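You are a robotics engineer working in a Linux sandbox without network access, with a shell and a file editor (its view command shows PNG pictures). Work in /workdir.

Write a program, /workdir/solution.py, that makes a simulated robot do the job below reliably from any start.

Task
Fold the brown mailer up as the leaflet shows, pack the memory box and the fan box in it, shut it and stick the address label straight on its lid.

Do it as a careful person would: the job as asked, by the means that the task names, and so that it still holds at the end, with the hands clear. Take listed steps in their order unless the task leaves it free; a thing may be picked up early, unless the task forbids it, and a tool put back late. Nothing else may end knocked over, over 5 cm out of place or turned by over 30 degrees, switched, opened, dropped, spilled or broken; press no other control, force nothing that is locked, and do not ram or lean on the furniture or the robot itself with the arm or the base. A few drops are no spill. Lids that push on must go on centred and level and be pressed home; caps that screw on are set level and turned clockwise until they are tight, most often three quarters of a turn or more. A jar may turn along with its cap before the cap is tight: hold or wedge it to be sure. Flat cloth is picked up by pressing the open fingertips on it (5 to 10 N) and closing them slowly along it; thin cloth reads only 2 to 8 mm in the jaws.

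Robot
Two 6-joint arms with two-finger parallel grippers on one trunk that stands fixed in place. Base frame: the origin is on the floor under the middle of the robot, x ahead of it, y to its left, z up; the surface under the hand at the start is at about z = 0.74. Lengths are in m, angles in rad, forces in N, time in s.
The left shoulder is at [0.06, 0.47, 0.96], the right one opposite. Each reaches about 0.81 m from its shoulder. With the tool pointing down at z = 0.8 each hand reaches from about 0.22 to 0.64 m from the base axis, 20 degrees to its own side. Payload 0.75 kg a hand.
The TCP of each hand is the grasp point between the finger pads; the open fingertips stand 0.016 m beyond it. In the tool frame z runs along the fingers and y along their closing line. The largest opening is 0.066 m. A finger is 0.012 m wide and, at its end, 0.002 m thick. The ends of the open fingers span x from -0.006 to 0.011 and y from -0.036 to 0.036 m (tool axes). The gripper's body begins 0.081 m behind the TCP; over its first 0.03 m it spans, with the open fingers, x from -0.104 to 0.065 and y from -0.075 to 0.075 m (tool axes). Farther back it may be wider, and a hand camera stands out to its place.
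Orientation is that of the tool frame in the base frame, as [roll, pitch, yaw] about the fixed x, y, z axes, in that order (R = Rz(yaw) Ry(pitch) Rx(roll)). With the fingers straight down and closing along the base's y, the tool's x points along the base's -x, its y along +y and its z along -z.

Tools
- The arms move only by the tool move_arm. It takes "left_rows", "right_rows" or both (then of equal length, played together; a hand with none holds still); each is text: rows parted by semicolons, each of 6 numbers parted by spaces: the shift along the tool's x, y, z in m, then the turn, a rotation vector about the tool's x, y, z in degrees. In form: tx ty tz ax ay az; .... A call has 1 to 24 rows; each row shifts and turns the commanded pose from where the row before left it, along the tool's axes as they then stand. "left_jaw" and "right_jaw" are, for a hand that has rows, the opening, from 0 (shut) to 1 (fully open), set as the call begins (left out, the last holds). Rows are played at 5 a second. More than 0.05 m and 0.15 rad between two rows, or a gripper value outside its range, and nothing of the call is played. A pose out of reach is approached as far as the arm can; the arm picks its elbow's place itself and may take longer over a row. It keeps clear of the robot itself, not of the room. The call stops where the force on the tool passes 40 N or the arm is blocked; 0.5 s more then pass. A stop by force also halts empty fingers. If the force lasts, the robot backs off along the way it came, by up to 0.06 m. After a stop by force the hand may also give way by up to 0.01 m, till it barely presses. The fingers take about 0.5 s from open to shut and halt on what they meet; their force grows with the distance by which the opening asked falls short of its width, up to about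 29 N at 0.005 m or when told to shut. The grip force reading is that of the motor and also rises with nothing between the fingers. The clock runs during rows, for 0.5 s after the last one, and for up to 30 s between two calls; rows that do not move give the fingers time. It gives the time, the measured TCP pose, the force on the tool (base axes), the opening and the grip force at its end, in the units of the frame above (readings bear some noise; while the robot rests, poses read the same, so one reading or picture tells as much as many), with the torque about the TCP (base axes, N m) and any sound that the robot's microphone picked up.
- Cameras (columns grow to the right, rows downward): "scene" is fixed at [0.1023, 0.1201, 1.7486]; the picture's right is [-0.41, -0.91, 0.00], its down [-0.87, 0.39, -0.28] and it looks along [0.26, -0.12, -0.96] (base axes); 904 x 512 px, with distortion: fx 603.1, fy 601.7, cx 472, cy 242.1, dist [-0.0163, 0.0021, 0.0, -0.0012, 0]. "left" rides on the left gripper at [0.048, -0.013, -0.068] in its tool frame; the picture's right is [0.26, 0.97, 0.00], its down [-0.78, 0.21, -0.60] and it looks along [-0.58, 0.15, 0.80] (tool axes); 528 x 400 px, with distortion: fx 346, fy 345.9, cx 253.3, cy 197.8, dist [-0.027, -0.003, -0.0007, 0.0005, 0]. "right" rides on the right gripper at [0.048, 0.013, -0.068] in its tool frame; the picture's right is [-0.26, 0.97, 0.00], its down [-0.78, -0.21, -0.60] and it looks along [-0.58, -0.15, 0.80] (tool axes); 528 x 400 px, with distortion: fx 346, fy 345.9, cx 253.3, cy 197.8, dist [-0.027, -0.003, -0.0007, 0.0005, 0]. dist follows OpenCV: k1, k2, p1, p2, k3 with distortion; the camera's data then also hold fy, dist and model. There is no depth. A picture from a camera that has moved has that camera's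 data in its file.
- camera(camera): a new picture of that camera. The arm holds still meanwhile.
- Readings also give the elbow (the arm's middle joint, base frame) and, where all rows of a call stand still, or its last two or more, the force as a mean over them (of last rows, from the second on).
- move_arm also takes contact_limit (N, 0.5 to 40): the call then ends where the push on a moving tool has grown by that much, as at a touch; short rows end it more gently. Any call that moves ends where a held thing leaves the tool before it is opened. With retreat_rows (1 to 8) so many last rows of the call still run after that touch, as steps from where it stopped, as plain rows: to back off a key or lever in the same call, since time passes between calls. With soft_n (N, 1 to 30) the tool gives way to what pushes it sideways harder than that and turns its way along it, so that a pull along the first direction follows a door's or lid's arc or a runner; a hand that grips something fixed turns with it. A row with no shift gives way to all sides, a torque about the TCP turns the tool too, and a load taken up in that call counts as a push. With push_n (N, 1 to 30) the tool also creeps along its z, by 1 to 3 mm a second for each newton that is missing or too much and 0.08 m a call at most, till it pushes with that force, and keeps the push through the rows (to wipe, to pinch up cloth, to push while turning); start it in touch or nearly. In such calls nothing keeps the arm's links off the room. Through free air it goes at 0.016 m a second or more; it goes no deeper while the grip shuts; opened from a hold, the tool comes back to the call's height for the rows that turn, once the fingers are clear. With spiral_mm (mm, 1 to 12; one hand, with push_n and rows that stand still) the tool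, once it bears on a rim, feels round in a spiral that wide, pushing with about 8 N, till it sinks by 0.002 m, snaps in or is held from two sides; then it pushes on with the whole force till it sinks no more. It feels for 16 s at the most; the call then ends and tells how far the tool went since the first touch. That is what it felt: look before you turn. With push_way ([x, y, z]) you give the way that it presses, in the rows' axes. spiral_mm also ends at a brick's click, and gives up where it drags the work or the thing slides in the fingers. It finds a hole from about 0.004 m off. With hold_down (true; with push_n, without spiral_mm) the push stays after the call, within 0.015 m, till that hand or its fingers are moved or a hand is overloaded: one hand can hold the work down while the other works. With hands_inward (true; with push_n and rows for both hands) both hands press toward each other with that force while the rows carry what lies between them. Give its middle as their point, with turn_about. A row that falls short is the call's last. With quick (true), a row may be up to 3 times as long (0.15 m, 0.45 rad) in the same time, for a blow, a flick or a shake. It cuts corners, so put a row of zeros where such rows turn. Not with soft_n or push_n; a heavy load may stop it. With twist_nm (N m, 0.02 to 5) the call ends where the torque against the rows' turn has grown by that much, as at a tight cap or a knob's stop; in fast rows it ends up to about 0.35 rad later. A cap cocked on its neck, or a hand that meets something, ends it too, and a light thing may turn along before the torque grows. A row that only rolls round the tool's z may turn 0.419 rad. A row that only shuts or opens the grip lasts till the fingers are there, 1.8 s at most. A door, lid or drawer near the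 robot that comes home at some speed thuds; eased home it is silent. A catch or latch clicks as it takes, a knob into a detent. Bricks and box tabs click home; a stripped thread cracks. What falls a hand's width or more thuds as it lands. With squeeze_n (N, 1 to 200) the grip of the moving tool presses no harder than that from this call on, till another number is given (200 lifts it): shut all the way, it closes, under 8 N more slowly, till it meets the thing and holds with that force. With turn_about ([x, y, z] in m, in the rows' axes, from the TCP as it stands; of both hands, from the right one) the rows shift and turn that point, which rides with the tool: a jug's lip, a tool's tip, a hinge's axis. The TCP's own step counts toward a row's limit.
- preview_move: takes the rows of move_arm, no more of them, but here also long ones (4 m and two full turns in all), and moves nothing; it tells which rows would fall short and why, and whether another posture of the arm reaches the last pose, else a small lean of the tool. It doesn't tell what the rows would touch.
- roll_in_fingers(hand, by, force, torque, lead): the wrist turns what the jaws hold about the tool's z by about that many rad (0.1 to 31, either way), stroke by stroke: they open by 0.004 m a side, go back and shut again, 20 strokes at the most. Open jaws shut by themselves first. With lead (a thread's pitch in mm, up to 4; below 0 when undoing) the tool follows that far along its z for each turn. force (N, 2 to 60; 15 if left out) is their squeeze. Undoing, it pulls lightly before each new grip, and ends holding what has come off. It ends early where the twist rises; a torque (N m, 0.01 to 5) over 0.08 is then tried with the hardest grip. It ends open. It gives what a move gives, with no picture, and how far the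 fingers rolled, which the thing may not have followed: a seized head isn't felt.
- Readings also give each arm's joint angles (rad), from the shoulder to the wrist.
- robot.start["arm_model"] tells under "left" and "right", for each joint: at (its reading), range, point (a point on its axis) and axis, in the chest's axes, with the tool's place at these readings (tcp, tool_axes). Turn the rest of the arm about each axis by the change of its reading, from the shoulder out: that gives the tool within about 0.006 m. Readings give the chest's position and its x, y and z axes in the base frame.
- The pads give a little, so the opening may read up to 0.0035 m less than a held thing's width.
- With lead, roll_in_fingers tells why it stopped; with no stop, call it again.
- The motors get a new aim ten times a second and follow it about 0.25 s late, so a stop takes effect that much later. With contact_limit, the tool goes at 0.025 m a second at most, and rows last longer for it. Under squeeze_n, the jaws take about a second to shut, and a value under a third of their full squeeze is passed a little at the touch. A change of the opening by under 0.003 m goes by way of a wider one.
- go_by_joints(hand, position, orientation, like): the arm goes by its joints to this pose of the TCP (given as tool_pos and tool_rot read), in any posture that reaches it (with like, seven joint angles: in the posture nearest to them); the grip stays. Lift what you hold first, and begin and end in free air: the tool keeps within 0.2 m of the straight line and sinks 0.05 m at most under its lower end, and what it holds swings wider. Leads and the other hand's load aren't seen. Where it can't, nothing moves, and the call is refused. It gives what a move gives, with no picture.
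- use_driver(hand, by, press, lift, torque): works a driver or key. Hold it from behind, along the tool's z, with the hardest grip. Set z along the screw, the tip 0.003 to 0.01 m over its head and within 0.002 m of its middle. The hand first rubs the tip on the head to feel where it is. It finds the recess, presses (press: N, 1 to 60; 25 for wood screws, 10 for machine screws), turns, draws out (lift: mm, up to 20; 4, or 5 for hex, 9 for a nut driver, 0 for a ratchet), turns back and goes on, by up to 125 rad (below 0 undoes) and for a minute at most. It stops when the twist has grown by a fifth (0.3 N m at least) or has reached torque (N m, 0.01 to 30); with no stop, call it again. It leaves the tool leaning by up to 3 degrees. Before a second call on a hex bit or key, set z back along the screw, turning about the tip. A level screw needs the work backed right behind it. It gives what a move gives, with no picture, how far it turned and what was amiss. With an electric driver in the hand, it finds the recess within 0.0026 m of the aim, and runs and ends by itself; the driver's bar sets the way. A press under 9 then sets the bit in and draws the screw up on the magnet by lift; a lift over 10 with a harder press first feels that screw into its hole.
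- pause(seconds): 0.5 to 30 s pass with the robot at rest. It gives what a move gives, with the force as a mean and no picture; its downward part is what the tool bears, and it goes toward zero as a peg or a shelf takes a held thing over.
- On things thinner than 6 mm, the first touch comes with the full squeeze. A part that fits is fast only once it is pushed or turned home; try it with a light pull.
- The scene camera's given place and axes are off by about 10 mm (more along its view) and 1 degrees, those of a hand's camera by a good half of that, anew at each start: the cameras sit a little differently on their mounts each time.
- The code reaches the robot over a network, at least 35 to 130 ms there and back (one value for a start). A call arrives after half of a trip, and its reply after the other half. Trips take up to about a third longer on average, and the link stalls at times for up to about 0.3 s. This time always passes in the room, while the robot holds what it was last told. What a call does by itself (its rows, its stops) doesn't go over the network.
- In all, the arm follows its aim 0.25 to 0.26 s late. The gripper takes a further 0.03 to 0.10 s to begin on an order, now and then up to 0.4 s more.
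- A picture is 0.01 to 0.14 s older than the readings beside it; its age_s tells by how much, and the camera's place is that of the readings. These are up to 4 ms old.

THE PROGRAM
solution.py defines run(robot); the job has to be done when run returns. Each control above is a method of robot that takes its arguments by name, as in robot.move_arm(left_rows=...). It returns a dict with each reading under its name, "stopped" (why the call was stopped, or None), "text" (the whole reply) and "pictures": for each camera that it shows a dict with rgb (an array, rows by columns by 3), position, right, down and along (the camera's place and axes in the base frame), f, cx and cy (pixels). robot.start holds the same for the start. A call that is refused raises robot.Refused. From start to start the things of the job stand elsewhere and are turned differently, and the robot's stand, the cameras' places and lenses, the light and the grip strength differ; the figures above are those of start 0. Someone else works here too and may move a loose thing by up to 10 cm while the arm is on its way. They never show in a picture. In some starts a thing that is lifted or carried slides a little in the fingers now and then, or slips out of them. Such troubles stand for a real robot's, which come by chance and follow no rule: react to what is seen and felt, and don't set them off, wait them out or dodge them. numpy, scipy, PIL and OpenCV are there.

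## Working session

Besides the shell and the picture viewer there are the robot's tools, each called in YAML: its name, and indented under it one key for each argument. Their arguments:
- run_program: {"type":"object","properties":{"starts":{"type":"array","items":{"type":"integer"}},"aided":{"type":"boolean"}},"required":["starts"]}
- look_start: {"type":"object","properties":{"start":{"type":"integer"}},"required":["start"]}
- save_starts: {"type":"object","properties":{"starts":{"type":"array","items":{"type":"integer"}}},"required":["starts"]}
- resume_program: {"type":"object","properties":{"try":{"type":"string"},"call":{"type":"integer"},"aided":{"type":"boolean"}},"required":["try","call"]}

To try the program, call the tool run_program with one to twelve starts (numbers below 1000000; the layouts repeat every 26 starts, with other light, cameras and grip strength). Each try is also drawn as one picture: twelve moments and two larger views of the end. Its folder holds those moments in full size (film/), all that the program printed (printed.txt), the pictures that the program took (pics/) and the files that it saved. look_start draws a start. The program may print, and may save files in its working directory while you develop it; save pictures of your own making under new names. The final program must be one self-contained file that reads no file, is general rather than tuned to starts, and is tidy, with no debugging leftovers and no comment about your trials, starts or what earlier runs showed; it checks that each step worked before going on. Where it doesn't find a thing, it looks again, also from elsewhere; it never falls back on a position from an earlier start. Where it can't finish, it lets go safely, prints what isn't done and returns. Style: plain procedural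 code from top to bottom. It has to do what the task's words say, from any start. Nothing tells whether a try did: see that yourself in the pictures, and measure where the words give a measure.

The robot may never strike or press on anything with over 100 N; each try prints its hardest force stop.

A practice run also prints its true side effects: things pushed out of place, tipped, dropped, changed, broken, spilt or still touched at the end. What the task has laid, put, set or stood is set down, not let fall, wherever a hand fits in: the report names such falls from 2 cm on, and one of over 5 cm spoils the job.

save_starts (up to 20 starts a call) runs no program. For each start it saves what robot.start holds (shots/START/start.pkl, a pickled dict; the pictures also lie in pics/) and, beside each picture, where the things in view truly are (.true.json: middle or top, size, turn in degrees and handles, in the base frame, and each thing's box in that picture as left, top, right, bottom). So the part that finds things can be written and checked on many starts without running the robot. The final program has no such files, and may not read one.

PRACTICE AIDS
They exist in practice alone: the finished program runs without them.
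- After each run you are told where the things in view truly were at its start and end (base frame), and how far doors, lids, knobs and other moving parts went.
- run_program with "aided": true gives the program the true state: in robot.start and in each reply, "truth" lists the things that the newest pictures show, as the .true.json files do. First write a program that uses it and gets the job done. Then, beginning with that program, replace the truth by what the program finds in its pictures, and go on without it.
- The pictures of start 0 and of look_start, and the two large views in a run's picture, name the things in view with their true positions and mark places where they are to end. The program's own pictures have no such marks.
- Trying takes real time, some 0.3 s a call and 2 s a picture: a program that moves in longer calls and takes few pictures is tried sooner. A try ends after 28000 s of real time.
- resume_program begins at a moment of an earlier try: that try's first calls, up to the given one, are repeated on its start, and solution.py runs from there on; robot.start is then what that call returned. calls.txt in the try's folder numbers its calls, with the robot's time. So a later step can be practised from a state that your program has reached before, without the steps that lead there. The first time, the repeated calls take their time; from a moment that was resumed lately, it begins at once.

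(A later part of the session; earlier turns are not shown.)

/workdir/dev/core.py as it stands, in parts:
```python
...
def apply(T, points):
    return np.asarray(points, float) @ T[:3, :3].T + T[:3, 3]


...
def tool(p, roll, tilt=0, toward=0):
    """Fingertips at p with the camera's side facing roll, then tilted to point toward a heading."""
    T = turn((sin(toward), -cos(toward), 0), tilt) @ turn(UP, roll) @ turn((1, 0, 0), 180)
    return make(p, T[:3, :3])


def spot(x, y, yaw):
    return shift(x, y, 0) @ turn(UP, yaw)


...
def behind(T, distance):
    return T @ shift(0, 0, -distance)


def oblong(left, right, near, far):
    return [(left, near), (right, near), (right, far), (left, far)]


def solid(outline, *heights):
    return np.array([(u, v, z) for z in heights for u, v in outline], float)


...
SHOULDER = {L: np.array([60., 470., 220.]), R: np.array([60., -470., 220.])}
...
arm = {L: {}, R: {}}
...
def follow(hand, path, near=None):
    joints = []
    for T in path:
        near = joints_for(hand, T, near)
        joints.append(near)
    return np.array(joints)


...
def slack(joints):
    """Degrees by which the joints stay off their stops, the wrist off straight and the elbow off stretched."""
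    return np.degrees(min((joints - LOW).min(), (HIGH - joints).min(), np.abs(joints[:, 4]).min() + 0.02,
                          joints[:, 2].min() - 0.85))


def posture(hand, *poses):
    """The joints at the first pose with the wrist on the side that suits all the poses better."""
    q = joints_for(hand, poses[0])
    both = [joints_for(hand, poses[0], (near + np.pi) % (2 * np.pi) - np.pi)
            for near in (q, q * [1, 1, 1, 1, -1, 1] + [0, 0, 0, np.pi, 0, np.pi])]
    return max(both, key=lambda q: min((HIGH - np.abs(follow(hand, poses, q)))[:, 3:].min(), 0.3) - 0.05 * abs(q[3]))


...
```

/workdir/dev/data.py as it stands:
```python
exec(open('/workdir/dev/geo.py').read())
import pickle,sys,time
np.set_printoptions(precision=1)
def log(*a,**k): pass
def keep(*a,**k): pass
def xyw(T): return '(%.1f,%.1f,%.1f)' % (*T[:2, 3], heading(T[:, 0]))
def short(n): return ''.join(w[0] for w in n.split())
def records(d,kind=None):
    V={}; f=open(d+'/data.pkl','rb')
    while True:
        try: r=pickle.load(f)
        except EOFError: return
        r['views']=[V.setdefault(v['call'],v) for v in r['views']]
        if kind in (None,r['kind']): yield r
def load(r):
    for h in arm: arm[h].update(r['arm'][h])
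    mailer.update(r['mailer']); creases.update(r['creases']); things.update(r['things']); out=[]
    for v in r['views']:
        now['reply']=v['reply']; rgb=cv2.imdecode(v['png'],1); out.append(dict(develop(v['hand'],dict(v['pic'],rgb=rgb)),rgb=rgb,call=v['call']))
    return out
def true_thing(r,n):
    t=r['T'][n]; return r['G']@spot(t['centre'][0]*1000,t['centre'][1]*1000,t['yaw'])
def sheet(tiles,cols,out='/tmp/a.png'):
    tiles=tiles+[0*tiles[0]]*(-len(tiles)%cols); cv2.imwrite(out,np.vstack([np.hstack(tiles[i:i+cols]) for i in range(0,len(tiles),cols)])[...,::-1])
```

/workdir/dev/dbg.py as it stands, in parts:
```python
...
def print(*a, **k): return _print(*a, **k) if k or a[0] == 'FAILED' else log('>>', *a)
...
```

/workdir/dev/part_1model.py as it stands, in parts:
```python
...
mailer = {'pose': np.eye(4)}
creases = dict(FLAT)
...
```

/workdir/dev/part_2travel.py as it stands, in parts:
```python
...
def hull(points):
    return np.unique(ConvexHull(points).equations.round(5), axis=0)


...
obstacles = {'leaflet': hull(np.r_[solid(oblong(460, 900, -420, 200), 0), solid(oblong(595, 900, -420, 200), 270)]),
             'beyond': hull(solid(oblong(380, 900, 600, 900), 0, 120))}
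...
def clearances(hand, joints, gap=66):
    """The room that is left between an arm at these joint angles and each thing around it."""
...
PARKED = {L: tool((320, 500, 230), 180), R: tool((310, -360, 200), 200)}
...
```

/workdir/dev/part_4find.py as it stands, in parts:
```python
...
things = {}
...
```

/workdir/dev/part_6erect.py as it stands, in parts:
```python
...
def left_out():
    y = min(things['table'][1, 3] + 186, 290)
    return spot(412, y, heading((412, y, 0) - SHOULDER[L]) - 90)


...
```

```bash
cd /workdir; dev/s 065; for s in 52 55 59 62 64 73 76; do echo == $s; awk '/MARK fold_left_ears/{f=1;next} /MARK fold_left_side/{f=0} f' runs/065_start$s/log.txt | grep -v '^  File\|^    \|NOWAY\|held' | cut -c1-170 | head -22; done
```

```text
065_start52 fm:75 ft:10 mr:23 ff:51 fb:60 fle:43 [(left hand): force on tool passed ] fls:56 BAD#357 fre:52 BAD#388 BAD#409 frs:40 BAD#430 frw:64 p:109 [(left hand): force on tool passed ] BAD#707 BAD#722 BAD#731 s:177 ptl:13 BAD#873 sl:104
065_start55 fm:76 ft:10 mr:2 ff:51 fb:57 fle:44 fls:45 fre:53 frs:48 frw:28 BAD#490 [fingers do not get round fan box] BAD#516 [fingers do not get round fan box] BAD#542 [fingers do not get round fan box] BAD#633 p:223 BAD#718 s:82 ptl:20 sl:104
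065_start59 fm:73 ft:10 mr:20 ff:38 fb:56 fle:43 [(left hand): force on tool passed ] ath>.Failed: it did not work in several tries
065_start62 fm:74 ft:10 mr:36 ff:52 fb:55 fle:44 [(left hand): force on tool passed ] [(left hand): force on tool passed ] ath>.Failed: it did not work in several tries
065_start64 fm:75 ft:10 mr:3 ff:53 fb:55 fle:47 [(left hand): force on tool passed ] [(left hand): force on tool passed ] ath>.Failed: it did not work in several tries
065_start68 fm:75 ft:10 [memory box is not where it was] [memory box is not where it was] [memory box is not where it was] [memory box is not where it was] [memory box is not where it was] [memory box is not where it was] [memory box is not where it was] [memory box is not where it was] ath>.Failed: it did not work in several tries
065_start73 fm:75 ft:20 mr:20 ff:51 fb:59 fle:51 fls:49 fre:58 BAD#402 BAD#423 frs:41 frw:23 p:110 BAD#631 s:75 ptl:11 BAD#743 sl:104
065_start76 fm:76 ft:10 [memory box is not where it was] mr:34 ff:38 fb:54 fle:45 fls:51 BAD#338 fre:42 frs:40 frw:48 [fan box slipped in fingers] p:157 s:81 ptl:12 sl:99
== 52
  !! 263 {'stopped': 'stopped in row 24 (left hand): the force on the tool passed its limit at 53 N (the readings are from after the'}
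>> Trying again: stopped in row 24 (left hand): the force on the tool passed its limit at 53 N (the readings are from after the stop); the commanded pose is now the measu
#271 look 0.94 0.5s moved (-1.4,0.2,-0.1) err (-1.0,0.4,-0.1)t0 lo=-1 li=28 
  #283 caught l(-192,-13,41)e(-1,2,2)F(-6,4,-2)w1.9 M(4,-0,0)t0 f=88 b=90 lt=6 li=48
  #285 swung l(-70,-15,115)e(-5,0,4)F(-2,-6,7)w1.9 M(5,-1,0)t0 lfe=88 lbe=89 lo=82 li=38
  #286 pulled l(-56,-13,112)e(10,2,1)F(-6,-5,11)w3.1 M(5,-1,0)t0 lo=90 lt=9 li=32
  #287 curled l(-43,-13,95)e(7,2,1)F(-9,-6,14)w2.4 M(5,-1,0)t0 lt=23 li=44
  #289 eased l(-48,-13,97)e(3,2,3)F(1,0,3)w2.2 M(5,-0,0)t0 lo=87
  #293 left l(-119,-33,141)e(-2,0,0)F(-2,6,-2)w23.8 M(5,-1,0)t0 lfe=85 lbe=85 lo=50 lt=10 li=29
#299 look 0.83 0.5s moved (4.5,0.1,0.1) err (-0.1,1.0,0.0)t0 lo=48 li=28 
  #303 upright l(-101,1,87)e(2,1,1)F(-4,4,-1)w37.2 lfe=90 lbe=90 lo=90 lt=18 li=39
  #304 top l(-96,2,65)e(0,2,1)F(1,1,6)w37.7 lo=86 lt=76 li=51
  #305 forked l(-76,2,22)e(1,2,1)F(-1,2,4)w38.1 b=87 lo=90 lt=98
  #307 pinched l(-91,1,23)e(-1,1,-0)F(2,-6,2)w7.6 lt=69 li=111
  !! 309 {'heard': 'click, click'}
  #309 drawn l(-91,1,14)e(-1,1,1)F(0,2,15)w9.1 lt=80 li=100
#317 look 0.78 0.5s moved (-0.5,-0.7,0.2) err (-0.6,0.3,0.2)t0 lo=97 li=90 
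== 55
  #251 caught l(-190,-15,39)e(1,0,0)F(-6,7,-6)w1.7 f=87 b=91 lfe=86 lo=4 lt=6 li=44
  #253 swung l(-69,-16,112)e(-4,-1,1)F(-2,-1,2)w1.7 lfe=90 lbe=90 lo=90 li=31
  #254 pulled l(-66,-17,110)e(-1,-2,-1)F(-10,1,6)w2.1 lbe=93 lt=9
  #255 curled l(-52,-17,95)e(-1,-2,1)F(-13,-6,16)w2.1 lfe=100 lbe=108 lt=30
  #257 eased l(-54,-17,96)e(-3,-2,2)F(-3,0,4)w1.9 lfe=91 lbe=92 lt=27 li=35
  #261 left l(-119,-37,141)e(-3,-3,0)F(-2,6,-2)w23.7 lfe=86 lbe=85 lo=51 lt=14 li=28
#267 look 0.86 0.5s moved (0.1,-0.5,0.1) err (0.0,1.0,0.2)t0 lo=49 li=32/28 
  #270 upright l(-99,1,87)e(4,1,2)F(-4,4,0)w37.7 b=88 lfe=90 lbe=90 lo=90 lt=22 li=36
  #271 top l(-98,1,65)e(-1,1,3)F(1,1,10)w38.4 lo=86 lt=75 li=55
  #272 forked l(-76,-0,22)e(1,-0,1)F(-0,2,4)w38.2 lo=89 lt=97
  #274 pinched l(-90,-1,23)e(0,-1,-0)F(3,-4,2)w8.5 lt=70 li=110
  !! 276 {'heard': 'click, click'}
  #276 drawn l(-90,-1,19)e(-0,-1,6)F(2,-2,24)w8.6 lt=81 li=99
#284 look 0.77 0.4s moved (-1.2,-0.6,0.0) err (-1.2,0.4,0.2)t0 lo=97 li=90/99 
== 59
  #251 caught l(-190,-12,41)e(1,3,2)F(-4,6,-6)w1.8 f=86 b=85 lfe=84 lo=4 lt=6 li=44
  #253 swung l(-68,-16,113)e(-2,-1,2)F(-3,-3,2)w1.7 lfe=90 lbe=90 lo=90 li=31
  #254 pulled l(-64,-15,110)e(2,0,-1)F(-8,-1,5)w2.0 lfe=109 lbe=108 li=27
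  #255 curled l(-49,-14,97)e(1,1,3)F(-12,-10,21)w2.0 lfe=123 lbe=120 lt=22 li=37
  #257 eased l(-50,-13,99)e(-0,2,5)F(-2,-3,6)w1.7 lfe=110 lbe=103
  #261 left l(-119,-34,142)e(-2,-0,1)F(-2,6,-1)w23.6 lfe=84 lbe=85 lo=51 lt=10 li=28
#267 look 0.86 0.6s moved (0.7,-1.3,0.5) err (-0.4,-0.4,-0.4)t0 lo=49 li=27 
  #270 upright l(-101,1,89)e(3,1,3)F(-3,2,-1)w37.7 lfe=90 lbe=90 lo=90 lt=14 li=33
  #271 top l(-97,2,68)e(-1,2,4)F(1,0,7)w38.0 lt=31 li=98
  #272 forked l(-76,1,23)e(1,1,2)F(-0,2,4)w38.0 lt=25 li=125
  #274 pinched l(-90,-1,23)e(0,-1,-0)F(3,-5,1)w7.9 lt=58 li=121
  #276 drawn l(-90,-0,16)e(0,-0,3)F(2,-0,17)w9.1
  #278 pinched l(-89,-4,22)e(1,-4,-2)F(2,-0,-0)w8.2 M(1,-1,0)t2 ro=-5 ri=4
  #280 drawn l(-89,-7,8)e(3,-7,-5)F(1,2,9)w8.3 ro=-0 ri=0
#289 look 0.73 0.5s moved (0.2,-2.0,0.5) err (-0.2,-0.2,0.1)t0 lo=52 li=68/68 
  #292 upright l(-92,-2,77)e(7,-2,-0)F(-1,0,-4)w37.9 lfe=85 lbe=85 lo=63 lt=35 li=75
  #293 top l(-94,2,72)e(10,2,14)F(9,-17,32)w39.0 lt=25 li=91
  !! 294 {'stopped': 'stopped in row 10 (left hand): the force on the tool passed its limit at 46 N (the readings are from after the'}
>> Trying again: stopped in row 10 (left hand): the force on the tool passed its limit at 46 N (the readings are from after the stop); the commanded pose is now the measu
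#303 look 0.81 0.5s moved (0.0,4.0,-1.0) err (0.7,-0.2,0.1)t0 lo=52 li=67 
<run_path>.Failed: it did not work in several tries

== 62
  !! 272 {'stopped': 'stopped in row 24 (left hand): the force on the tool passed its limit at 54 N (the readings are from after the'}
>> Trying again: stopped in row 24 (left hand): the force on the tool passed its limit at 54 N (the readings are from after the stop); the commanded pose is now the measu
#282 look 0.89 0.5s moved (-0.1,0.4,-0.0) err (-0.3,0.6,-0.0)t0 lo=0 li=27 
  !! 284 {'stopped': 'stopped in row 22 (left hand): the force on the tool passed its limit at 47 N (the readings are from after the'}
>> Trying again: stopped in row 22 (left hand): the force on the tool passed its limit at 47 N (the readings are from after the stop); the commanded pose is now the measu
#293 look 0.88 0.5s moved (1.2,-0.8,-0.1) err (-1.3,-0.2,-0.1)t0 lo=-1 li=28 
  #305 caught l(-193,-13,43)e(-1,2,4)F(-5,3,-0)w1.9 M(4,1,0)t0 f=87 b=90 lt=6 li=48
  #307 swung l(-72,-14,115)e(-7,1,4)F(-3,-6,6)w1.9 M(5,-0,0)t0 lfe=87 lo=77 li=43
  #308 pulled l(-51,-12,112)e(15,3,1)F(-4,-9,13)w3.4 M(4,1,0)t0 f=84 lbe=90 lo=90 li=37
  #309 curled l(-38,-12,97)e(12,3,3)F(-8,-11,22)w2.2 M(5,1,0)t0 lfe=97 lbe=106 lt=21 li=43
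  #311 eased l(-42,-11,99)e(8,4,5)F(4,-3,7)w1.9 M(5,2,0)t0 lfe=89 lbe=89
  #315 left l(-117,-35,141)e(-1,-1,0)F(-1,5,-2)w23.7 M(5,1,0)t0 lfe=83 lbe=86 lo=50 lt=10 li=30
#321 look 0.86 0.5s moved (4.7,1.0,0.1) err (-0.6,-0.1,-0.0)t0 lo=49 li=27/30 
<run_path>.Failed: it did not work in several tries

== 64
  !! 244 {'stopped': 'stopped in row 22 (left hand): the force on the tool passed its limit at 50 N (the readings are from after the'}
>> Trying again: stopped in row 22 (left hand): the force on the tool passed its limit at 50 N (the readings are from after the stop); the commanded pose is now the measu
#253 look 0.92 0.5s moved (-0.6,-0.2,-0.1) err (-1.0,0.6,-0.2)t0 lo=1 li=27 
  !! 255 {'stopped': 'stopped in row 22 (left hand): the force on the tool passed its limit at 49 N (the readings are from after the'}
>> Trying again: stopped in row 22 (left hand): the force on the tool passed its limit at 49 N (the readings are from after the stop); the commanded pose is now the measu
#265 look 0.90 0.6s moved (2.3,1.9,-0.5) err (-0.0,0.7,0.3)t0 lo=1 li=26 
  #277 caught l(-191,-12,40)e(0,3,1)F(-5,6,-5)w2.1 M(2,2,-0)t0 f=86 b=90 lt=7 li=45
  #279 swung l(-67,-15,112)e(-2,-0,1)F(-2,-4,3)w2.1 lfe=89 lbe=89 lo=89 li=32
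  #280 pulled l(-61,-15,110)e(4,0,-1)F(-8,-4,10)w2.6
  #281 curled l(-46,-14,99)e(4,1,4)F(-12,-13,27)w2.0 M(3,1,-0)t1 lfe=100 lbe=115 lt=27
  #283 eased l(-48,-13,99)e(3,2,5)F(1,-5,12)w2.1 M(4,1,-0)t1 lbe=108
  #287 left l(-117,-36,140)e(-0,-2,-2)F(-2,4,-2)w24.3 M(3,-0,1)t0 lfe=83 lbe=85 lo=51 lt=13 li=28
#293 look 0.85 0.5s moved (2.5,0.4,0.2) err (-0.6,0.7,0.5)t0 lo=49 li=30 
<run_path>.Failed: it did not work in several tries

== 73
  #287 caught l(-191,-13,41)e(-0,2,2)F(-7,6,-4)w2.0 f=87 b=85 lfe=85 lo=4 lt=6 li=45
  #289 swung l(-68,-15,112)e(-3,0,1)F(-4,-5,2)w2.0 lfe=90 lbe=90 lo=90 li=31
  #290 pulled l(-63,-15,110)e(2,0,-1)F(-10,1,5)w2.1 lfe=114 lbe=105 li=28
  #291 curled l(-48,-14,98)e(2,1,4)F(-12,-8,22)w2.1 lfe=132 lbe=111 lt=25 li=35
  #293 eased l(-52,-14,99)e(-1,1,5)F(-1,-1,6)w1.8 lfe=104 lbe=95
  #297 left l(-118,-35,141)e(-2,-1,0)F(-1,6,-2)w23.8 lfe=85 lbe=84 lo=51 lt=12 li=28
#303 look 0.81 0.5s moved (-0.3,-1.2,0.4) err (-0.7,0.8,0.4)t0 lo=51 li=26/28 
  #306 upright l(-100,1,87)e(4,1,2)F(-4,2,0)w37.4 lfe=90 lbe=90 lo=90 lt=17 li=35
  #307 top l(-97,1,67)e(-1,1,3)F(1,1,7)w37.9 lo=86 lt=71 li=55
  #308 forked l(-76,-1,22)e(1,-1,1)F(0,1,4)w38.0 lt=88 li=62
  #310 pinched l(-89,-2,23)e(1,-2,-0)F(3,-5,2)w8.0 lo=90 lt=69 li=111
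  #312 drawn l(-90,-1,14)e(0,-1,1)F(2,2,16)w9.1 lt=77 li=104
  #314 pinched l(-90,-4,25)e(-0,-4,1)F(1,-3,1)w8.2
  !! 316 {'heard': 'click, click'}
  #316 drawn l(-91,-2,17)e(1,-2,4)F(3,-3,22)w8.5 lt=80 li=100
#324 look 0.78 0.5s moved (-0.5,-1.2,0.2) err (-0.3,-0.0,-0.4)t0 lo=90 li=90 
== 76
  #268 caught l(-193,-11,41)e(-2,4,2)F(-5,6,-5)w1.7 f=86 b=90 lfe=83 lt=7 li=47
  #270 swung l(-71,-13,114)e(-5,2,3)F(-2,-4,6)w1.7 lfe=88 lbe=89 lo=84 li=37
  #271 pulled l(-58,-12,112)e(7,3,1)F(-7,-8,11)w2.9 lo=90 li=33
  #272 curled l(-44,-12,98)e(6,3,3)F(-9,-11,23)w2.1 lfe=99 lbe=110 lt=26
  #274 eased l(-46,-11,99)e(4,4,5)F(1,-4,10)w2.2 lfe=94 lbe=97 li=37
  #278 left l(-119,-34,141)e(-2,0,-1)F(-2,6,-2)w24.0 lfe=83 lbe=86 lo=50 lt=12 li=28
#284 look 0.83 0.5s moved (1.6,1.6,-0.1) err (-0.2,1.2,0.3)t0 lo=48 li=30 
  #287 upright l(-101,3,87)e(2,3,2)F(-4,4,2)w37.2 lfe=90 lbe=90 lo=90 lt=18 li=34
  #288 top l(-98,3,65)e(-1,3,2)F(2,-1,9)w37.9 lo=87 lt=80 li=52
  #289 forked l(-76,2,21)e(1,2,0)F(-0,1,4)w37.9 lt=94 li=58
  #291 pinched l(-89,1,22)e(1,1,-1)F(3,-5,2)w8.0 b=86 lt=68 li=112
  !! 293 {'heard': 'click, click'}
  #293 drawn l(-90,2,15)e(0,2,2)F(3,2,17)w9.4 lt=81 li=99
#301 look 0.70 0.5s moved (-1.0,-1.7,0.6) err (-0.4,-0.1,0.8)t0 b=82/86 l=6/0 lo=89 li=90/99 
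#307 look 0.83 3.2s moved (-1.3,-1.2,0.1) err (-0.6,0.4,0.4)t0 b=85/86 l=2/0 lo=90 li=90/99 /workdir/dev/s:10: SyntaxWarning: invalid escape sequence '\d'
  elif l.startswith('>>'): out.append('['+re.sub('Trying again: |stopped in row \d+ |the | on tool passed its limit','',l[3:].strip())[:34]+']')
```

```bash
cd /workdir; sed -i "s/re.sub('Trying/re.sub(r'Trying/" dev/s; for s in 52 55 59 73 76; do echo == $s; awk '/MARK fold_back/{f=1;next} /MARK fold_left_ears/{f=0} f' runs/065_start$s/log.txt | grep -v '^  File\|^    \|NOWAY' | cut -c1-170 | head -22; done; cat dev/geo.py dev/opt.py
```

```text
== 52
  #222 left back ear l(-59,30,19)e(-3,1,0)F(-3,4,-5)w0.0 M(1,-1,-1)t2 f=81 b=78 lbe=143
#231 look 0.83 0.5s moved (0.4,-0.2,-0.1) err (-0.6,0.8,0.4)t0 b=79/78 lbe=92/85 
#245 look 0.89 0.5s moved (1.1,-2.4,0.8) err (-0.1,0.4,-0.1)t0 f=88/87 lfe=-12 
  #248 held r(204,-8,5)e(1,-3,-1)F(-4,1,18)w66.0 f=87 lbe=85
  #251 left front ear l(-58,-29,18)e(-2,0,-1)F(2,-5,2)w0.0 f=81 lfe=144
#261 look 0.83 0.5s moved (-0.8,0.3,0.1) err (-0.9,0.7,0.1)t0 f=82/81 lfe=91/85 
== 55
  #199 left back ear l(-61,31,18)e(-5,1,-1)F(-4,4,-4)w0.5 f=78 b=78 lbe=142 lo=-0 rbe=-22
#208 look 0.89 0.5s moved (0.9,0.1,-0.2) err (0.1,1.4,0.2)t0 f=75/78 b=80/79 lbe=89/84 
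#223 look 0.83 0.5s moved (-2.0,-2.9,0.6) err (-0.2,0.6,0.3)t0 f=87/86 lfe=-9/-9 
  #226 held r(203,-7,6)e(0,-2,0)F(-4,2,17)w66.0 f=86 lbe=84
  #229 left front ear l(-58,-31,18)e(-2,-1,-1)F(3,-4,4)w0.0 f=80 lfe=145
#239 look 0.84 0.5s moved (-0.8,0.4,-0.2) err (0.3,0.6,0.1)t0 f=82/80 lfe=91/86 
== 59
  #200 left back ear l(-60,31,20)e(-4,2,1)F(-4,4,-4)w0.0 b=78 lbe=143 rbe=-8
#209 look 0.88 0.5s moved (-0.1,0.3,-0.1) err (-0.6,0.2,0.2)t0 f=80/85 b=79/78 lbe=86/85 
#223 look 0.83 0.5s moved (4.1,-2.4,-0.1) err (-0.1,-0.4,-0.1)t0 f=89/86 lfe=-9/-8 
  #226 held r(203,-5,6)e(-0,0,-0)F(-6,1,16)w66.1 lbe=85
  #229 left front ear l(-58,-29,18)e(-2,0,-1)F(2,-4,2)w0.1 f=79 lfe=142
#239 look 0.85 0.5s moved (-0.9,-1.0,0.3) err (-0.1,-0.9,0.2)t0 f=83/79 lfe=86/84 
== 73
  #228 left back ear l(-62,31,20)e(-6,2,1)F(-3,3,-4)w0.1 b=78 lbe=143 rbe=-8
#237 look 0.68 0.5s moved (0.8,0.2,0.1) err (0.7,-0.1,-0.4)t0 b=78/78 lbe=90 
#244 look 0.74 3.1s moved (0.7,-0.0,0.0) err (-0.4,-0.3,-0.5)t0 f=87/85 b=78/78 lbe=89 
#259 look 0.83 0.5s moved (2.3,-1.7,0.1) err (-0.6,-0.3,0.0)t0 lfe=-11/-11 
  #262 held r(204,-8,4)e(1,-3,-2)F(-7,-1,16)w66.2 lbe=84
  #265 left front ear l(-57,-31,17)e(-1,-1,-2)F(2,-5,2)w0.0 f=81 lfe=144
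#275 look 0.85 0.5s moved (2.1,1.0,-0.1) err (0.6,0.2,-0.0)t0 f=82/80 lfe=89 
== 76
  #215 left back ear l(-59,32,19)e(-3,2,0)F(-4,4,-4)w0.0 b=78 lbe=144
#225 look 0.91 0.5s moved (-0.1,1.2,-0.0) err (-0.7,1.6,-0.2)t0 b=79/78 lbe=87/86 
#240 look 0.80 0.5s moved (2.5,-0.6,0.7) err (-0.1,1.0,-0.4)t0 f=88/86 lfe=-8/-8 
  #243 held r(203,-9,4)e(0,-4,-2)F(-9,-1,16)w65.9 lbe=86
  #246 left front ear l(-58,-28,17)e(-2,1,-2)F(2,-4,3)w0.0 f=80 lfe=141
#256 look 0.85 0.5s moved (0.5,0.9,-0.2) err (0.0,0.5,-0.6)t0 f=81/80 lfe=87/83 
import glob
for f in ['/workdir/dev/core.py']+sorted(glob.glob('/workdir/dev/part_*.py')): exec(open(f).read())
np.set_printoptions(precision=0,suppress=True,linewidth=200)
for h in arm: arm[h].update(errors=np.zeros(17),q=np.array([0,.0,1.4,0,1.4,0]))
def at(x,y,yaw): return shift(x,y,0)@turn(UP,yaw)
def report(tag,poses,hand=L,states=None,gap=66,skip=()):
    for flip in (False,True):
        Q=follow(hand,poses,posture2(hand,poses[0],flip))
        if not allowed(Q) and flip: continue
        print(tag,'flip' if flip else '','OK ' if allowed(Q) else 'BAD',np.degrees(Q.min(0)),np.degrees(Q.max(0)),'minq4 %.0f'%np.degrees(abs(Q[:,4]).min()))
        if allowed(Q): break
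    room={}; keep=dict(creases)
    for i,q in enumerate(Q):
        if states: creases.update(states[i])
        for k,v in clearances(hand,[q],gap).items():
            if v<room.get(k,(14,0))[0] and k not in skip: room[k]=(round(float(v)),i)
    creases.update(keep); print('    ',room)
def posture2(hand,T,flip=False):
    q=joints_for(hand,T)
    if (q[4]<0)!=flip: q=q*[1,1,1,1,-1,1]+[0,0,0,np.pi,0,np.pi]
    return joints_for(hand,T,(q+np.pi)%(2*np.pi)-np.pi)
exec(open('/workdir/dev/geo.py').read())
import sys
KEEP={'speaker':(np.array([(400,630),(620,630),(620,850),(400,850)]),120),'leaflet':(np.array([(470,190),(700,190),(700,-300),(470,-300)]),265),'wall':(np.array([(720,900),(900,900),(900,-500),(720,-500)]),900),'base':(np.array([(0,390),(140,390),(140,550),(0,550)]),260)}
PTS=np.vstack([FINGER,FINGER*(1,-1,1),HOUSING]); D=-PTS[:,2]
def room(T,state,touched):
    pts=apply(T,PTS); out={}; k=D>10
    for n,Pi in state.items():
        loc=apply(Pi,pts); c=np.hypot(np.maximum(outside(loc,PANELS[n][3]),0),loc[:,2]-1.5)-1.5
        out[n]=(c[k]/np.minimum(D[k],100)*100).min() if n!=touched else ((c[k]-c[~k].min())/np.minimum(D[k],100)*150).min()
    out['table']=(pts[k,2]/np.minimum(D[k],100)*100).min()
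    return out
def world(hand,T):
    pts=apply(T,PTS[::3]); r={n:np.maximum(outside(pts,o),pts[:,2]-h).min()+8 for n,(o,h) in KEEP.items()}
    r['platform']=np.hypot(np.maximum(pts[:,0]-175,0),np.maximum(pts[:,2]-93,0)).min()-10
    d=np.linalg.norm(apply(T,(0,0,-217))-SHOULDER[hand]); r['far']=(555-d)/2; r['near']=(d-170)/2
    return r
def search(hand,keys,places,tilts=range(10,61,10),jump=55):
    """keys: (tip, angles, touched panel, outward normal of the touched face)"""
    C=[]
    for tip,ang,touched,normal in keys:
        state={n:inv(panel(ang,n)) for n in PANELS}; c=[]
        for t in tilts:
            for h in range(0,360,15):
                if tool(tip,0,t,h)[:3,2]@normal>-.15: continue
                for r in range(0,360,20):
                    T=tool(tip,r,t,h); m=room(T,state,touched); n=min(m,key=m.get)
                    if m[n]>3: c.append((m[n],n,(t,h,r),T))
        C.append(c)
    for place in places:
        M=at(*place); layers=[]
        for c in C:
            lay=[]
            for m,n,o,T in c:
                w=world(hand,M@T); w[n]=m
                if min(w.values())<2: continue
                for flip in (0,1):
                    q=posture2(hand,M@T,flip); w['joint']=min(np.degrees(np.minimum(q-LOW,HIGH-q)).min(),abs(np.degrees(q[4]))-5); k=min(w,key=w.get)
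                    if w[k]>2: lay.append((np.exp(-w[k]/3),q,(o,k[-9:],round(w[k]),flip)))
            layers.append(lay)
        if not all(layers): print(place,'none',[len(l) for l in layers]); continue
        cost=np.array([l[0] for l in layers[0]]); back=[]
        for A,B in zip(layers,layers[1:]):
            dq=np.degrees(np.abs(np.array([a[1] for a in A])[:,None]-np.array([b[1] for b in B])[None]))
            tot=cost[:,None]+2e-6*(dq**2).sum(2)+9*(dq.max(2)>jump); back.append(tot.argmin(0)); cost=tot.min(0)+[b[0] for b in B]
        i=cost.argmin(); best=cost[i]; path=[layers[-1][i][2]]
        for lay,b in zip(layers[-2::-1],back[::-1]): i=b[i]; path.insert(0,lay[i][2])
        print(place,'%.1f'%(-3*np.log(best)),*['%s%s%d%s'%(str(o).replace(' ',''),k,v,'F'*f) for o,k,v,f in path])
def keys_for(name,point,angles):
    out=[]
    for a in angles:
        A={**creases,name:a}; P=panel(A,name); out.append((apply(P,(*point,-4)),A,name,-P[:3,2]))
    return out
```

```bash
cd /workdir; cat > /tmp/q.py <<'E'
import sys,glob; sys.path.insert(0,'/workdir/dev')
from data import *
for d in sorted(glob.glob('/workdir/runs/065*')):
    print(d[-7:],end=' ')
    for r in records(d,'track'):
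        TA=r['TA']; print('%d:%.0f,%.0f'%(r['calls'],TA.get('front',-1),TA.get('back',-1)),end=' ')
    print()
E
python3 /tmp/q.py
```

```text
start52 121:0,0 142:27,-0 158:87,-0 179:87,-0 197:87,32 212:81,90 218:81,90 231:81,78 245:87,78 261:81,78 271:81,78 299:87,88 317:86,86 334:86,86 341:86,86 357:86,86 369:86,86 388:-1,84 409:86,85 430:86,85 442:86,85 448:86,85 466:86,86 473:86,86 490:86,86 541:86,86 573:86,86 579:86,86 596:86,86 619:86,85 632:86,85 639:86,85 655:86,85 661:86,85 672:86,85 678:86,85 707:86,89 722:86,89 731:86,89 759:86,91 772:86,91 867:86,91 873:86,91 
start55 101:0,0 122:27,-0 138:85,-0 160:85,-0 179:85,32 195:78,91 208:78,79 223:86,78 239:80,78 267:87,88 284:86,87 302:86,87 309:86,87 326:85,87 337:85,87 357:85,87 364:85,87 385:86,86 407:86,85 413:86,85 430:86,85 436:86,85 490:-1,85 516:-1,-1 542:-1,85 568:-1,85 574:85,85 633:-1,85 661:85,85 676:85,85 683:85,85 693:85,85 718:-1,-1 731:85,89 738:85,89 833:85,89 839:85,89 
start59 123:27,-0 140:85,-0 162:85,-0 181:85,32 196:85,85 209:85,78 223:86,78 239:79,78 267:86,84 289:85,84 303:85,85 
start62 134:0,-0 155:28,-0 171:86,0 193:86,-0 211:86,31 226:82,90 239:82,78 254:86,78 270:80,78 282:80,78 293:80,78 321:86,88 
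start64 102:0,0 122:27,-0 140:86,-0 161:86,-0 180:85,32 195:80,90 209:80,78 225:86,77 242:79,77 253:79,77 265:79,77 293:86,87 
start68 
start73 128:0,0 148:28,0 165:86,-0 184:86,-0 203:86,32 218:86,85 224:86,85 237:85,78 244:85,78 259:86,78 275:80,78 303:87,84 324:86,84 340:86,84 347:86,84 364:86,85 371:86,85 382:86,85 402:86,84 423:86,85 446:86,85 463:-1,85 491:-1,85 511:86,85 526:-1,85 553:85,85 581:85,85 596:85,85 606:85,85 631:-1,-1 642:85,88 737:85,88 743:85,88 
start76 140:27,-0 157:84,0 179:84,-0 197:84,31 211:82,90 225:82,78 240:86,78 256:80,78 284:86,88 301:85,86 307:85,86 323:85,86 338:85,86 349:85,86 368:85,86 389:85,86 411:85,85 424:85,85 437:85,85 455:85,85 480:85,85 498:85,85 538:-1,-1 591:85,85 619:85,85 634:85,85 644:85,85 675:85,86 687:85,86 783:85,86 
```

```bash
cd /workdir; cat > /tmp/q.py <<'E'
exec(open('/workdir/dev/geo.py').read())
arm[R]['q']=posture(R,PARKED[R])
creases.update({'front':80,'back':78,'left front ear':86,'left back ear':86,'left inner':28})
res={}
for ty,tx in ((70,485),(70,585),(104,485)):
    things['table']=spot(tx,ty,0); obstacles['beyond']=hull(apply(things['table'], solid(oblong(-80, 300, 545, 800), 0, 125))); obstacles.pop('leaflet',0)
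    M=mailer['pose']=left_out()
    for roll in range(0,360,20):
      for tilt,tw in [(t,w) for t in (10,20,30,40,50) for w in (-30,0,30,50)]:
        if res.get((roll,tilt,tw),(99,))[0]<8: continue
        P=[M@tool((-128,v,135),roll,tilt,tw) for v in (105,52)]; P=[behind(P[0],25)]+P
        Q=follow(L,P,posture(L,P[0]))
        m={'slack':slack(Q),'q4':np.degrees(Q[:,4].min())-20,'far':(570-max(np.linalg.norm(apply(T,(0,0,-217))-SHOULDER[L]) for T in P))/2}
        if min(m.values())>5:
          for q,b in zip(Q,(78,78,91)):
            creases['back']=b
            for k,v in clearances(L,[q],0).items():
                if k!='left wing': m[k]=min(v,m.get(k,99))
        k=min(m,key=m.get); res[roll,tilt,tw]=min(res.get((roll,tilt,tw),(99,)),(round(m[k]),k,str(np.degrees(Q[1]).round())))
for k in sorted(res,key=lambda k:-res[k][0])[:14]: print(k,res[k])
E
python3 /tmp/q.py
```

```text
Traceback (most recent call last):
  File "/tmp/q.py", line 17, in <module>
    for k,v in clearances(L,[q],0).items():
               ~~~~~~~~~~^^^^^^^^^
  File "<string>", line 52, in clearances
  File "<string>", line 23, in arm_points
KeyError: 'load'
```

```bash
cd /workdir; sed -i "s/errors=np.zeros(17),q=/errors=np.zeros(17),load=np.zeros((0,3)),q=/" dev/geo.py; python3 /tmp/q.py
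```

```text
(280, 50, 50) (36, 'q4', '[  0.  32.  92.  61.  56. -58.]')
(300, 50, 50) (36, 'q4', '[  0.  32.  92.  61.  56. -38.]')
(320, 50, 50) (36, 'q4', '[  0.  32.  92.  61.  56. -18.]')
(340, 50, 50) (36, 'q4', '[ 0. 32. 92. 62. 56.  2.]')
(0, 50, 50) (35, 'q4', '[-5. 30. 96. 62. 55. 19.]')
(20, 50, 50) (35, 'q4', '[-0. 32. 93. 62. 55. 41.]')
(40, 50, 50) (35, 'q4', '[-0. 32. 93. 62. 55. 61.]')
(60, 50, 50) (35, 'q4', '[-0. 32. 93. 62. 55. 81.]')
(80, 50, 50) (35, 'q4', '[  0.  31.  94.  62.  55. 101.]')
(100, 50, 50) (35, 'q4', '[  0.  31.  94.  62.  55. 121.]')
(220, 50, 50) (35, 'q4', '[   1.   31.   93.   62.   55. -118.]')
(240, 50, 50) (35, 'q4', '[  -5.   29.   96.   62.   55. -100.]')
(260, 50, 50) (35, 'q4', '[  0.  32.  92.  61.  55. -78.]')
(0, 40, 50) (33, 'q4', '[ 3. 31. 89. 47. 54. 35.]')
```

```bash
cd /workdir; sed -i "s/for w in (-30,0,30,50)/for w in (-10,0,10,20)/; s/for t in (10,20,30,40,50)/for t in (10,18,26,34,45)/" /tmp/q.py; cat >> /tmp/q.py <<'E'
for k in res:
    if k[0] in (0,180) and k[2]==10: print(k,res[k])
E
python3 /tmp/q.py; grep NOWAY runs/065_start6[24]/log.txt | cut -c1-330
```

```text
(0, 26, 20) (11, 'far', '[ 7. 41. 64. 26. 78. 59.]')
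(0, 34, 20) (11, 'far', '[ 4. 43. 64. 34. 80. 55.]')
(0, 45, 20) (11, 'far', '[ 1. 46. 63. 44. 84. 49.]')
(20, 26, 20) (11, 'far', '[ 7. 41. 64. 27. 78. 79.]')
(20, 34, 20) (11, 'far', '[ 4. 43. 64. 34. 80. 74.]')
(20, 45, 20) (11, 'far', '[ 1. 46. 64. 44. 83. 69.]')
(40, 26, 20) (11, 'far', '[ 7. 41. 65. 27. 78. 99.]')
(40, 34, 20) (11, 'far', '[ 4. 42. 65. 34. 80. 94.]')
(40, 45, 20) (11, 'far', '[ 1. 45. 64. 44. 83. 89.]')
(60, 26, 20) (11, 'far', '[  7.  40.  65.  27.  78. 119.]')
(60, 34, 20) (11, 'far', '[  4.  42.  65.  34.  80. 114.]')
(60, 45, 20) (11, 'far', '[  1.  45.  65.  44.  83. 108.]')
(80, 26, 20) (11, 'far', '[  7.  40.  66.  27.  78. 139.]')
(80, 34, 20) (11, 'far', '[  4.  42.  66.  34.  79. 134.]')
(0, 10, 10) (6, 'far', '[13. 41. 60. 10. 81. 70.]')
(0, 18, 10) (4, 'far', '[10. 43. 58. 18. 83. 66.]')
(0, 26, 10) (2, 'far', '[ 7. 45. 56. 25. 86. 62.]')
(0, 34, 10) (0, 'far', '[ 5. 48. 54. 32. 89. 59.]')
(0, 45, 10) (-3, 'far', '[ 1. 52. 51. 42. 94. 56.]')
(180, 10, 10) (6, 'far', '[  14.   41.   61.   10.   80. -109.]')
(180, 18, 10) (4, 'far', '[  11.   42.   59.   18.   82. -114.]')
(180, 26, 10) (2, 'far', '[   8.   44.   57.   25.   85. -117.]')
(180, 34, 10) (0, 'far', '[   5.   47.   56.   32.   89. -120.]')
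(180, 45, 10) (-3, 'far', '[   2.   51.   52.   42.   94. -123.]')
runs/065_start62/log.txt:NOWAY stopped in row 24 (left hand): the force on the tool passed its limit at 54 N (the readings are from after the stop); the commanded pose is now the measured one [  2.  25.  63. -59.  15.  37.] [  -2.   44.   58. -147.  -92.  -11.] [{}, {}]
runs/065_start62/log.txt:NOWAY stopped in row 22 (left hand): the force on the tool passed its limit at 47 N (the readings are from after the stop); the commanded pose is now the measured one [  0.  29.  63. -52.  25.  23.] [  -2.   44.   57. -147.  -92.  -11.] [{}, {}]
runs/065_start64/log.txt:NOWAY right hand out of reach, approached as far as the arm can [114.  34.  62. -59. 108. -42.] [115.  34.  61. -61. 108. -41.] [{}, {}]
runs/065_start64/log.txt:NOWAY stopped in row 22 (left hand): the force on the tool passed its limit at 50 N (the readings are from after the stop); the commanded pose is now the measured one [  1.  27.  60. -52.  23.  32.] [  -3.   44.   57. -146.  -91.  -16.] [{}, {}]
runs/065_start64/log.txt:NOWAY stopped in row 22 (left hand): the force on the tool passed its limit at 49 N (the readings are from after the stop); the commanded pose is now the measured one [ -5.  33.  62. -44.  28.  18.] [  -3.   44.   57. -146.  -92.  -16.] [{}, {}]
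```

```bash
cd /workdir; grep NOWAY runs/065_start*/log.txt | sed 's/(the readings.*measured one//' | cut -c9-250; awk '/MARK pack/{f=1;next} /MARK shut/{f=0} f' runs/065_start52/log.txt | cut -c1-200; echo;  awk '/MARK pack/{f=1;next} /MARK shut/{f=0} f' runs/065_start76/log.txt | cut -c1-200
```

```text
_start52/log.txt:NOWAY stopped in row 24 (left hand): the force on the tool passed its limit at 53 N  [ -5.  28.  69. -59.  10.  21.] [  -2.   44.   58. -148.  -90.  -14.] [{}, {}]
_start52/log.txt:NOWAY the left hand finds no free way [ 14. -40. 113.   6.  97. -38.] [ -42.    3.  107. -120. -107. -143.] [{}, {}]
_start52/log.txt:NOWAY left hand out of reach, approached as far as the arm can [  5. -13. 133. -43.  -0. -25.] [ 19. -17. 120.  18.  74. -35.] [{}, {}]
_start62/log.txt:NOWAY stopped in row 24 (left hand): the force on the tool passed its limit at 54 N  [  2.  25.  63. -59.  15.  37.] [  -2.   44.   58. -147.  -92.  -11.] [{}, {}]
_start62/log.txt:NOWAY stopped in row 22 (left hand): the force on the tool passed its limit at 47 N  [  0.  29.  63. -52.  25.  23.] [  -2.   44.   57. -147.  -92.  -11.] [{}, {}]
_start64/log.txt:NOWAY right hand out of reach, approached as far as the arm can [114.  34.  62. -59. 108. -42.] [115.  34.  61. -61. 108. -41.] [{}, {}]
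_start64/log.txt:NOWAY stopped in row 22 (left hand): the force on the tool passed its limit at 50 N  [  1.  27.  60. -52.  23.  32.] [  -3.   44.   57. -146.  -91.  -16.] [{}, {}]
_start64/log.txt:NOWAY stopped in row 22 (left hand): the force on the tool passed its limit at 49 N  [ -5.  33.  62. -44.  28.  18.] [  -3.   44.   57. -146.  -92.  -16.] [{}, {}]
_start76/log.txt:NOWAY the left hand finds no free way [-12.  20.  88.  18.  78.  73.] [ -47.    9.   99. -123. -110. -125.] [{}, {}]
#596 look 0.79 0.4s moved (2.2,-0.2,0.1) err (0.2,1.9,0.4)t0 lo=97/90 
  #599 held r(80,-8,73)e(-1,-0,-1)F(-0,-2,21)w60.0 rt=95 ri=85
left wing ease 26 -30
  #603 left wing bent l(-98,35,144)e(0,1,1)F(-1,8,-6)w1.7 M(-0,-3,1)t1 lw=64
  #610 left wing l(-31,58,130)e(6,-1,1)F(1,2,1)w20.5 M(-0,-3,1)t0 lw=162
#619 look 0.73 0.5s moved (-0.3,-2.2,0.5) err (-0.1,0.7,-0.2)t0 lw=77 
  #623 left wing l(-33,60,130)e(4,-1,2)F(0,-4,3)w20.1
#632 look 0.66 0.5s moved (0.3,-1.2,0.1) err (0.2,-0.5,-0.0)t0 l=3/-1 lw=99 
#639 look 0.77 2.7s moved (-0.1,-1.8,-0.0) err (-0.2,-1.1,-0.2)t0 f=90/86 l=3/-1 lw=96 
tuck ease 10 -45
  #644 tuck bent l(-55,32,176)e(1,-1,2)F(0,-3,6)w1.8 l=-1 t=100 lw=96
  !! 649 {'left hand out of reach, approached as far as the arm can': "row 10 (row 10: the arm can't take that pose from this posture; short by 0.018 m and 0.087 rad)"}
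NOWAY left hand out of reach, approached as far as the arm can [  5. -13. 133. -43.  -0. -25.] [ 19. -17. 120.  18.  74. -35.] [{}, {}]
#655 look 0.71 0.4s moved (0.8,0.9,-0.3) err (-0.2,-1.4,0.5)t0 f=90/86 l=3/-2 t=55/58 
#661 look 0.76 2.4s moved (0.9,2.0,-0.3) err (-0.2,-0.2,0.5)t0 l=2/-2 t=57/58 
  #666 held r(88,-8,73)e(0,2,-2)F(-1,-2,21)w60.1 M(7,-0,2)t0 l=-4 t=58
#672 look 0.69 0.4s moved (7.2,-0.9,1.3) err (-0.1,-0.9,-0.3)t0 f=90/86 
#678 look 0.73 2.0s moved (7.1,3.2,1.6) err (-0.1,3.2,0.0)t0 l=0/-4 
  #680 (10, 75, 33) l(-20,34,180)e(-0,3,3)F(4,8,0)w49.7 M(0,-3,-0)t0 l=12 t=74
  #681 (16, 92, 36) l(-20,21,166)e(-0,3,5)F(3,8,2)w49.7 M(0,-3,-0)t0 l=15 t=90
  #682 (28, 104, 42) l(-21,11,151)e(-1,11,13)F(3,10,8)w50.8 M(0,-3,-0)t0 t=107
  #687 (45, 112, 42) l(-22,10,133)e(-0,34,31)F(2,21,20)w52.4 M(-1,-5,1)t1 t=126
  #692 (55, 113, 42) l(-22,5,119)e(-1,34,31)F(-2,18,23)w53.1 M(-2,-11,3)t3 t=110
  !! 697 {'stopped': 'stopped in row 1 (left hand): the force on the tool passed its limit at 40 N (the readings are from after the '}
>> Trying again: stopped in row 1 (left hand): the force on the tool passed its limit at 40 N (the readings are from after the stop); the commanded pose is now the measured one
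#707 look 0.17 0.5s moved (-29.6,-19.6,-0.8) err (-23.2,16.4,-8.8)t0 f=90/86 b=89/89 l=32/7 t=68/73 BAD
#722 look 0.68 0.5s moved (1.4,10.2,-0.6) err (1.5,3.5,-0.3)t0 l=10/4 t=73/58 BAD
  #725 held r(87,-12,75)e(-1,-2,-0)F(-3,0,20)w60.0 l=4 t=58
#731 look 0.64 0.4s moved (1.0,0.5,-0.5) err (1.0,0.5,-0.5)t0 t=73/58 BAD
  #734 (10, 75, 33) l(-20,34,180)e(-0,2,2)F(4,9,1)w49.8 l=10 t=73
  #735 (16, 92, 36) l(-20,21,163)e(-0,2,2)F(3,9,2)w50.0 l=15 t=93
  #736 (28, 104, 42) l(-20,4,143)e(-0,4,5)F(3,7,2)w50.2 l=23 t=106
  #740 (45, 112, 42) l(-19,-12,114)e(2,4,7)F(0,2,7)w50.2 l=43 t=114
  #743 (55, 113, 42) l(-19,-17,102)e(2,1,5)F(-1,-2,7)w50.9 l=51
  #745 (65, 109, 42) l(-20,-23,89)e(0,2,2)F(0,-0,5)w50.5 l=61
  #746 on lid l(-19,-27,92)e(1,2,3)F(-2,-6,3)w50.5 t=102
  !! 747 {'stopped': 'stopped in row 4 (left hand): the held thing left the tool; the commanded pose is now the measured one'}
  #749 down l(-19,-33,75)e(1,2,0)F(1,-1,4)w49.7 l=90 t=90
#759 look 0.81 0.5s moved (2.1,-1.6,-0.0) err (2.1,-1.6,-0.0)t0 f=90/86 l=86/91 t=90/88 

  #598 held r(79,-10,72)e(-2,-2,-2)F(-2,-1,20)w60.1 rt=94 ri=86
left wing ease 24 -70
  #603 left wing bent l(-97,32,141)e(1,-1,-0)F(1,6,-2)w2.0 lw=64
  #610 left wing l(-34,58,129)e(3,-0,0)F(-1,-0,3)w18.0 lw=162
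#619 look 0.85 0.5s moved (1.0,-0.5,0.1) err (-0.2,0.5,-0.5)t0 lw=95/94 
tuck ease 10 -45
  #624 tuck bent l(-54,29,176)e(2,-2,1)F(0,-3,7)w1.8 t=100 lw=94
#634 look 0.81 0.4s moved (0.9,-0.3,-0.1) err (-0.3,0.1,0.4)t0 t=57/59 
  #638 held r(85,-12,73)e(-3,-2,-2)F(-3,-0,20)w60.2 M(0,2,2)t1 t=58
#644 look 0.85 0.5s moved (0.6,4.3,1.6) err (0.6,2.4,0.0)t0 
  #646 (10, 75, 33) l(-21,35,181)e(-1,3,4)F(3,8,1)w49.7 M(-1,-3,-0)t0 l=12 t=73
  #647 (16, 92, 36) l(-21,22,166)e(-1,4,5)F(1,8,3)w49.8 M(-1,-3,-0)t0 l=18 t=89
  #648 (28, 104, 42) l(-20,2,143)e(-0,2,5)F(2,6,3)w49.9 M(-1,-3,-0)t0 l=33 t=101
  #652 (45, 112, 42) l(-18,-12,114)e(6,2,7)F(4,2,4)w50.6 M(-1,-3,-0)t0 l=48 t=113
  #656 (55, 113, 42) l(-18,-17,100)e(6,1,6)F(3,-1,6)w50.5 M(0,-3,-0)t0 l=58
  !! 657 {'stopped': 'stopped in row 4 (left hand): the held thing left the tool; the commanded pose is now the measured one'}
  #661 (65, 109, 42) l(-19,-25,88)e(4,6,5)F(1,3,4)w50.2 l=69 t=109
  #662 on lid l(-18,-25,94)e(2,4,4)F(-4,-6,5)w50.2 M(1,-2,-0)t0 t=100
  !! 663 {'stopped': 'stopped in row 4 (left hand): the held thing left the tool; the commanded pose is now the measured one'}
  #665 down l(-18,-31,76)e(2,3,2)F(2,1,4)w49.8 M(2,-2,-0)t0 l=93 t=86
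#675 look 0.84 0.4s moved (4.0,-2.9,0.8) err (0.6,0.1,-0.1)t0 l=89/94 t=90/84 
```

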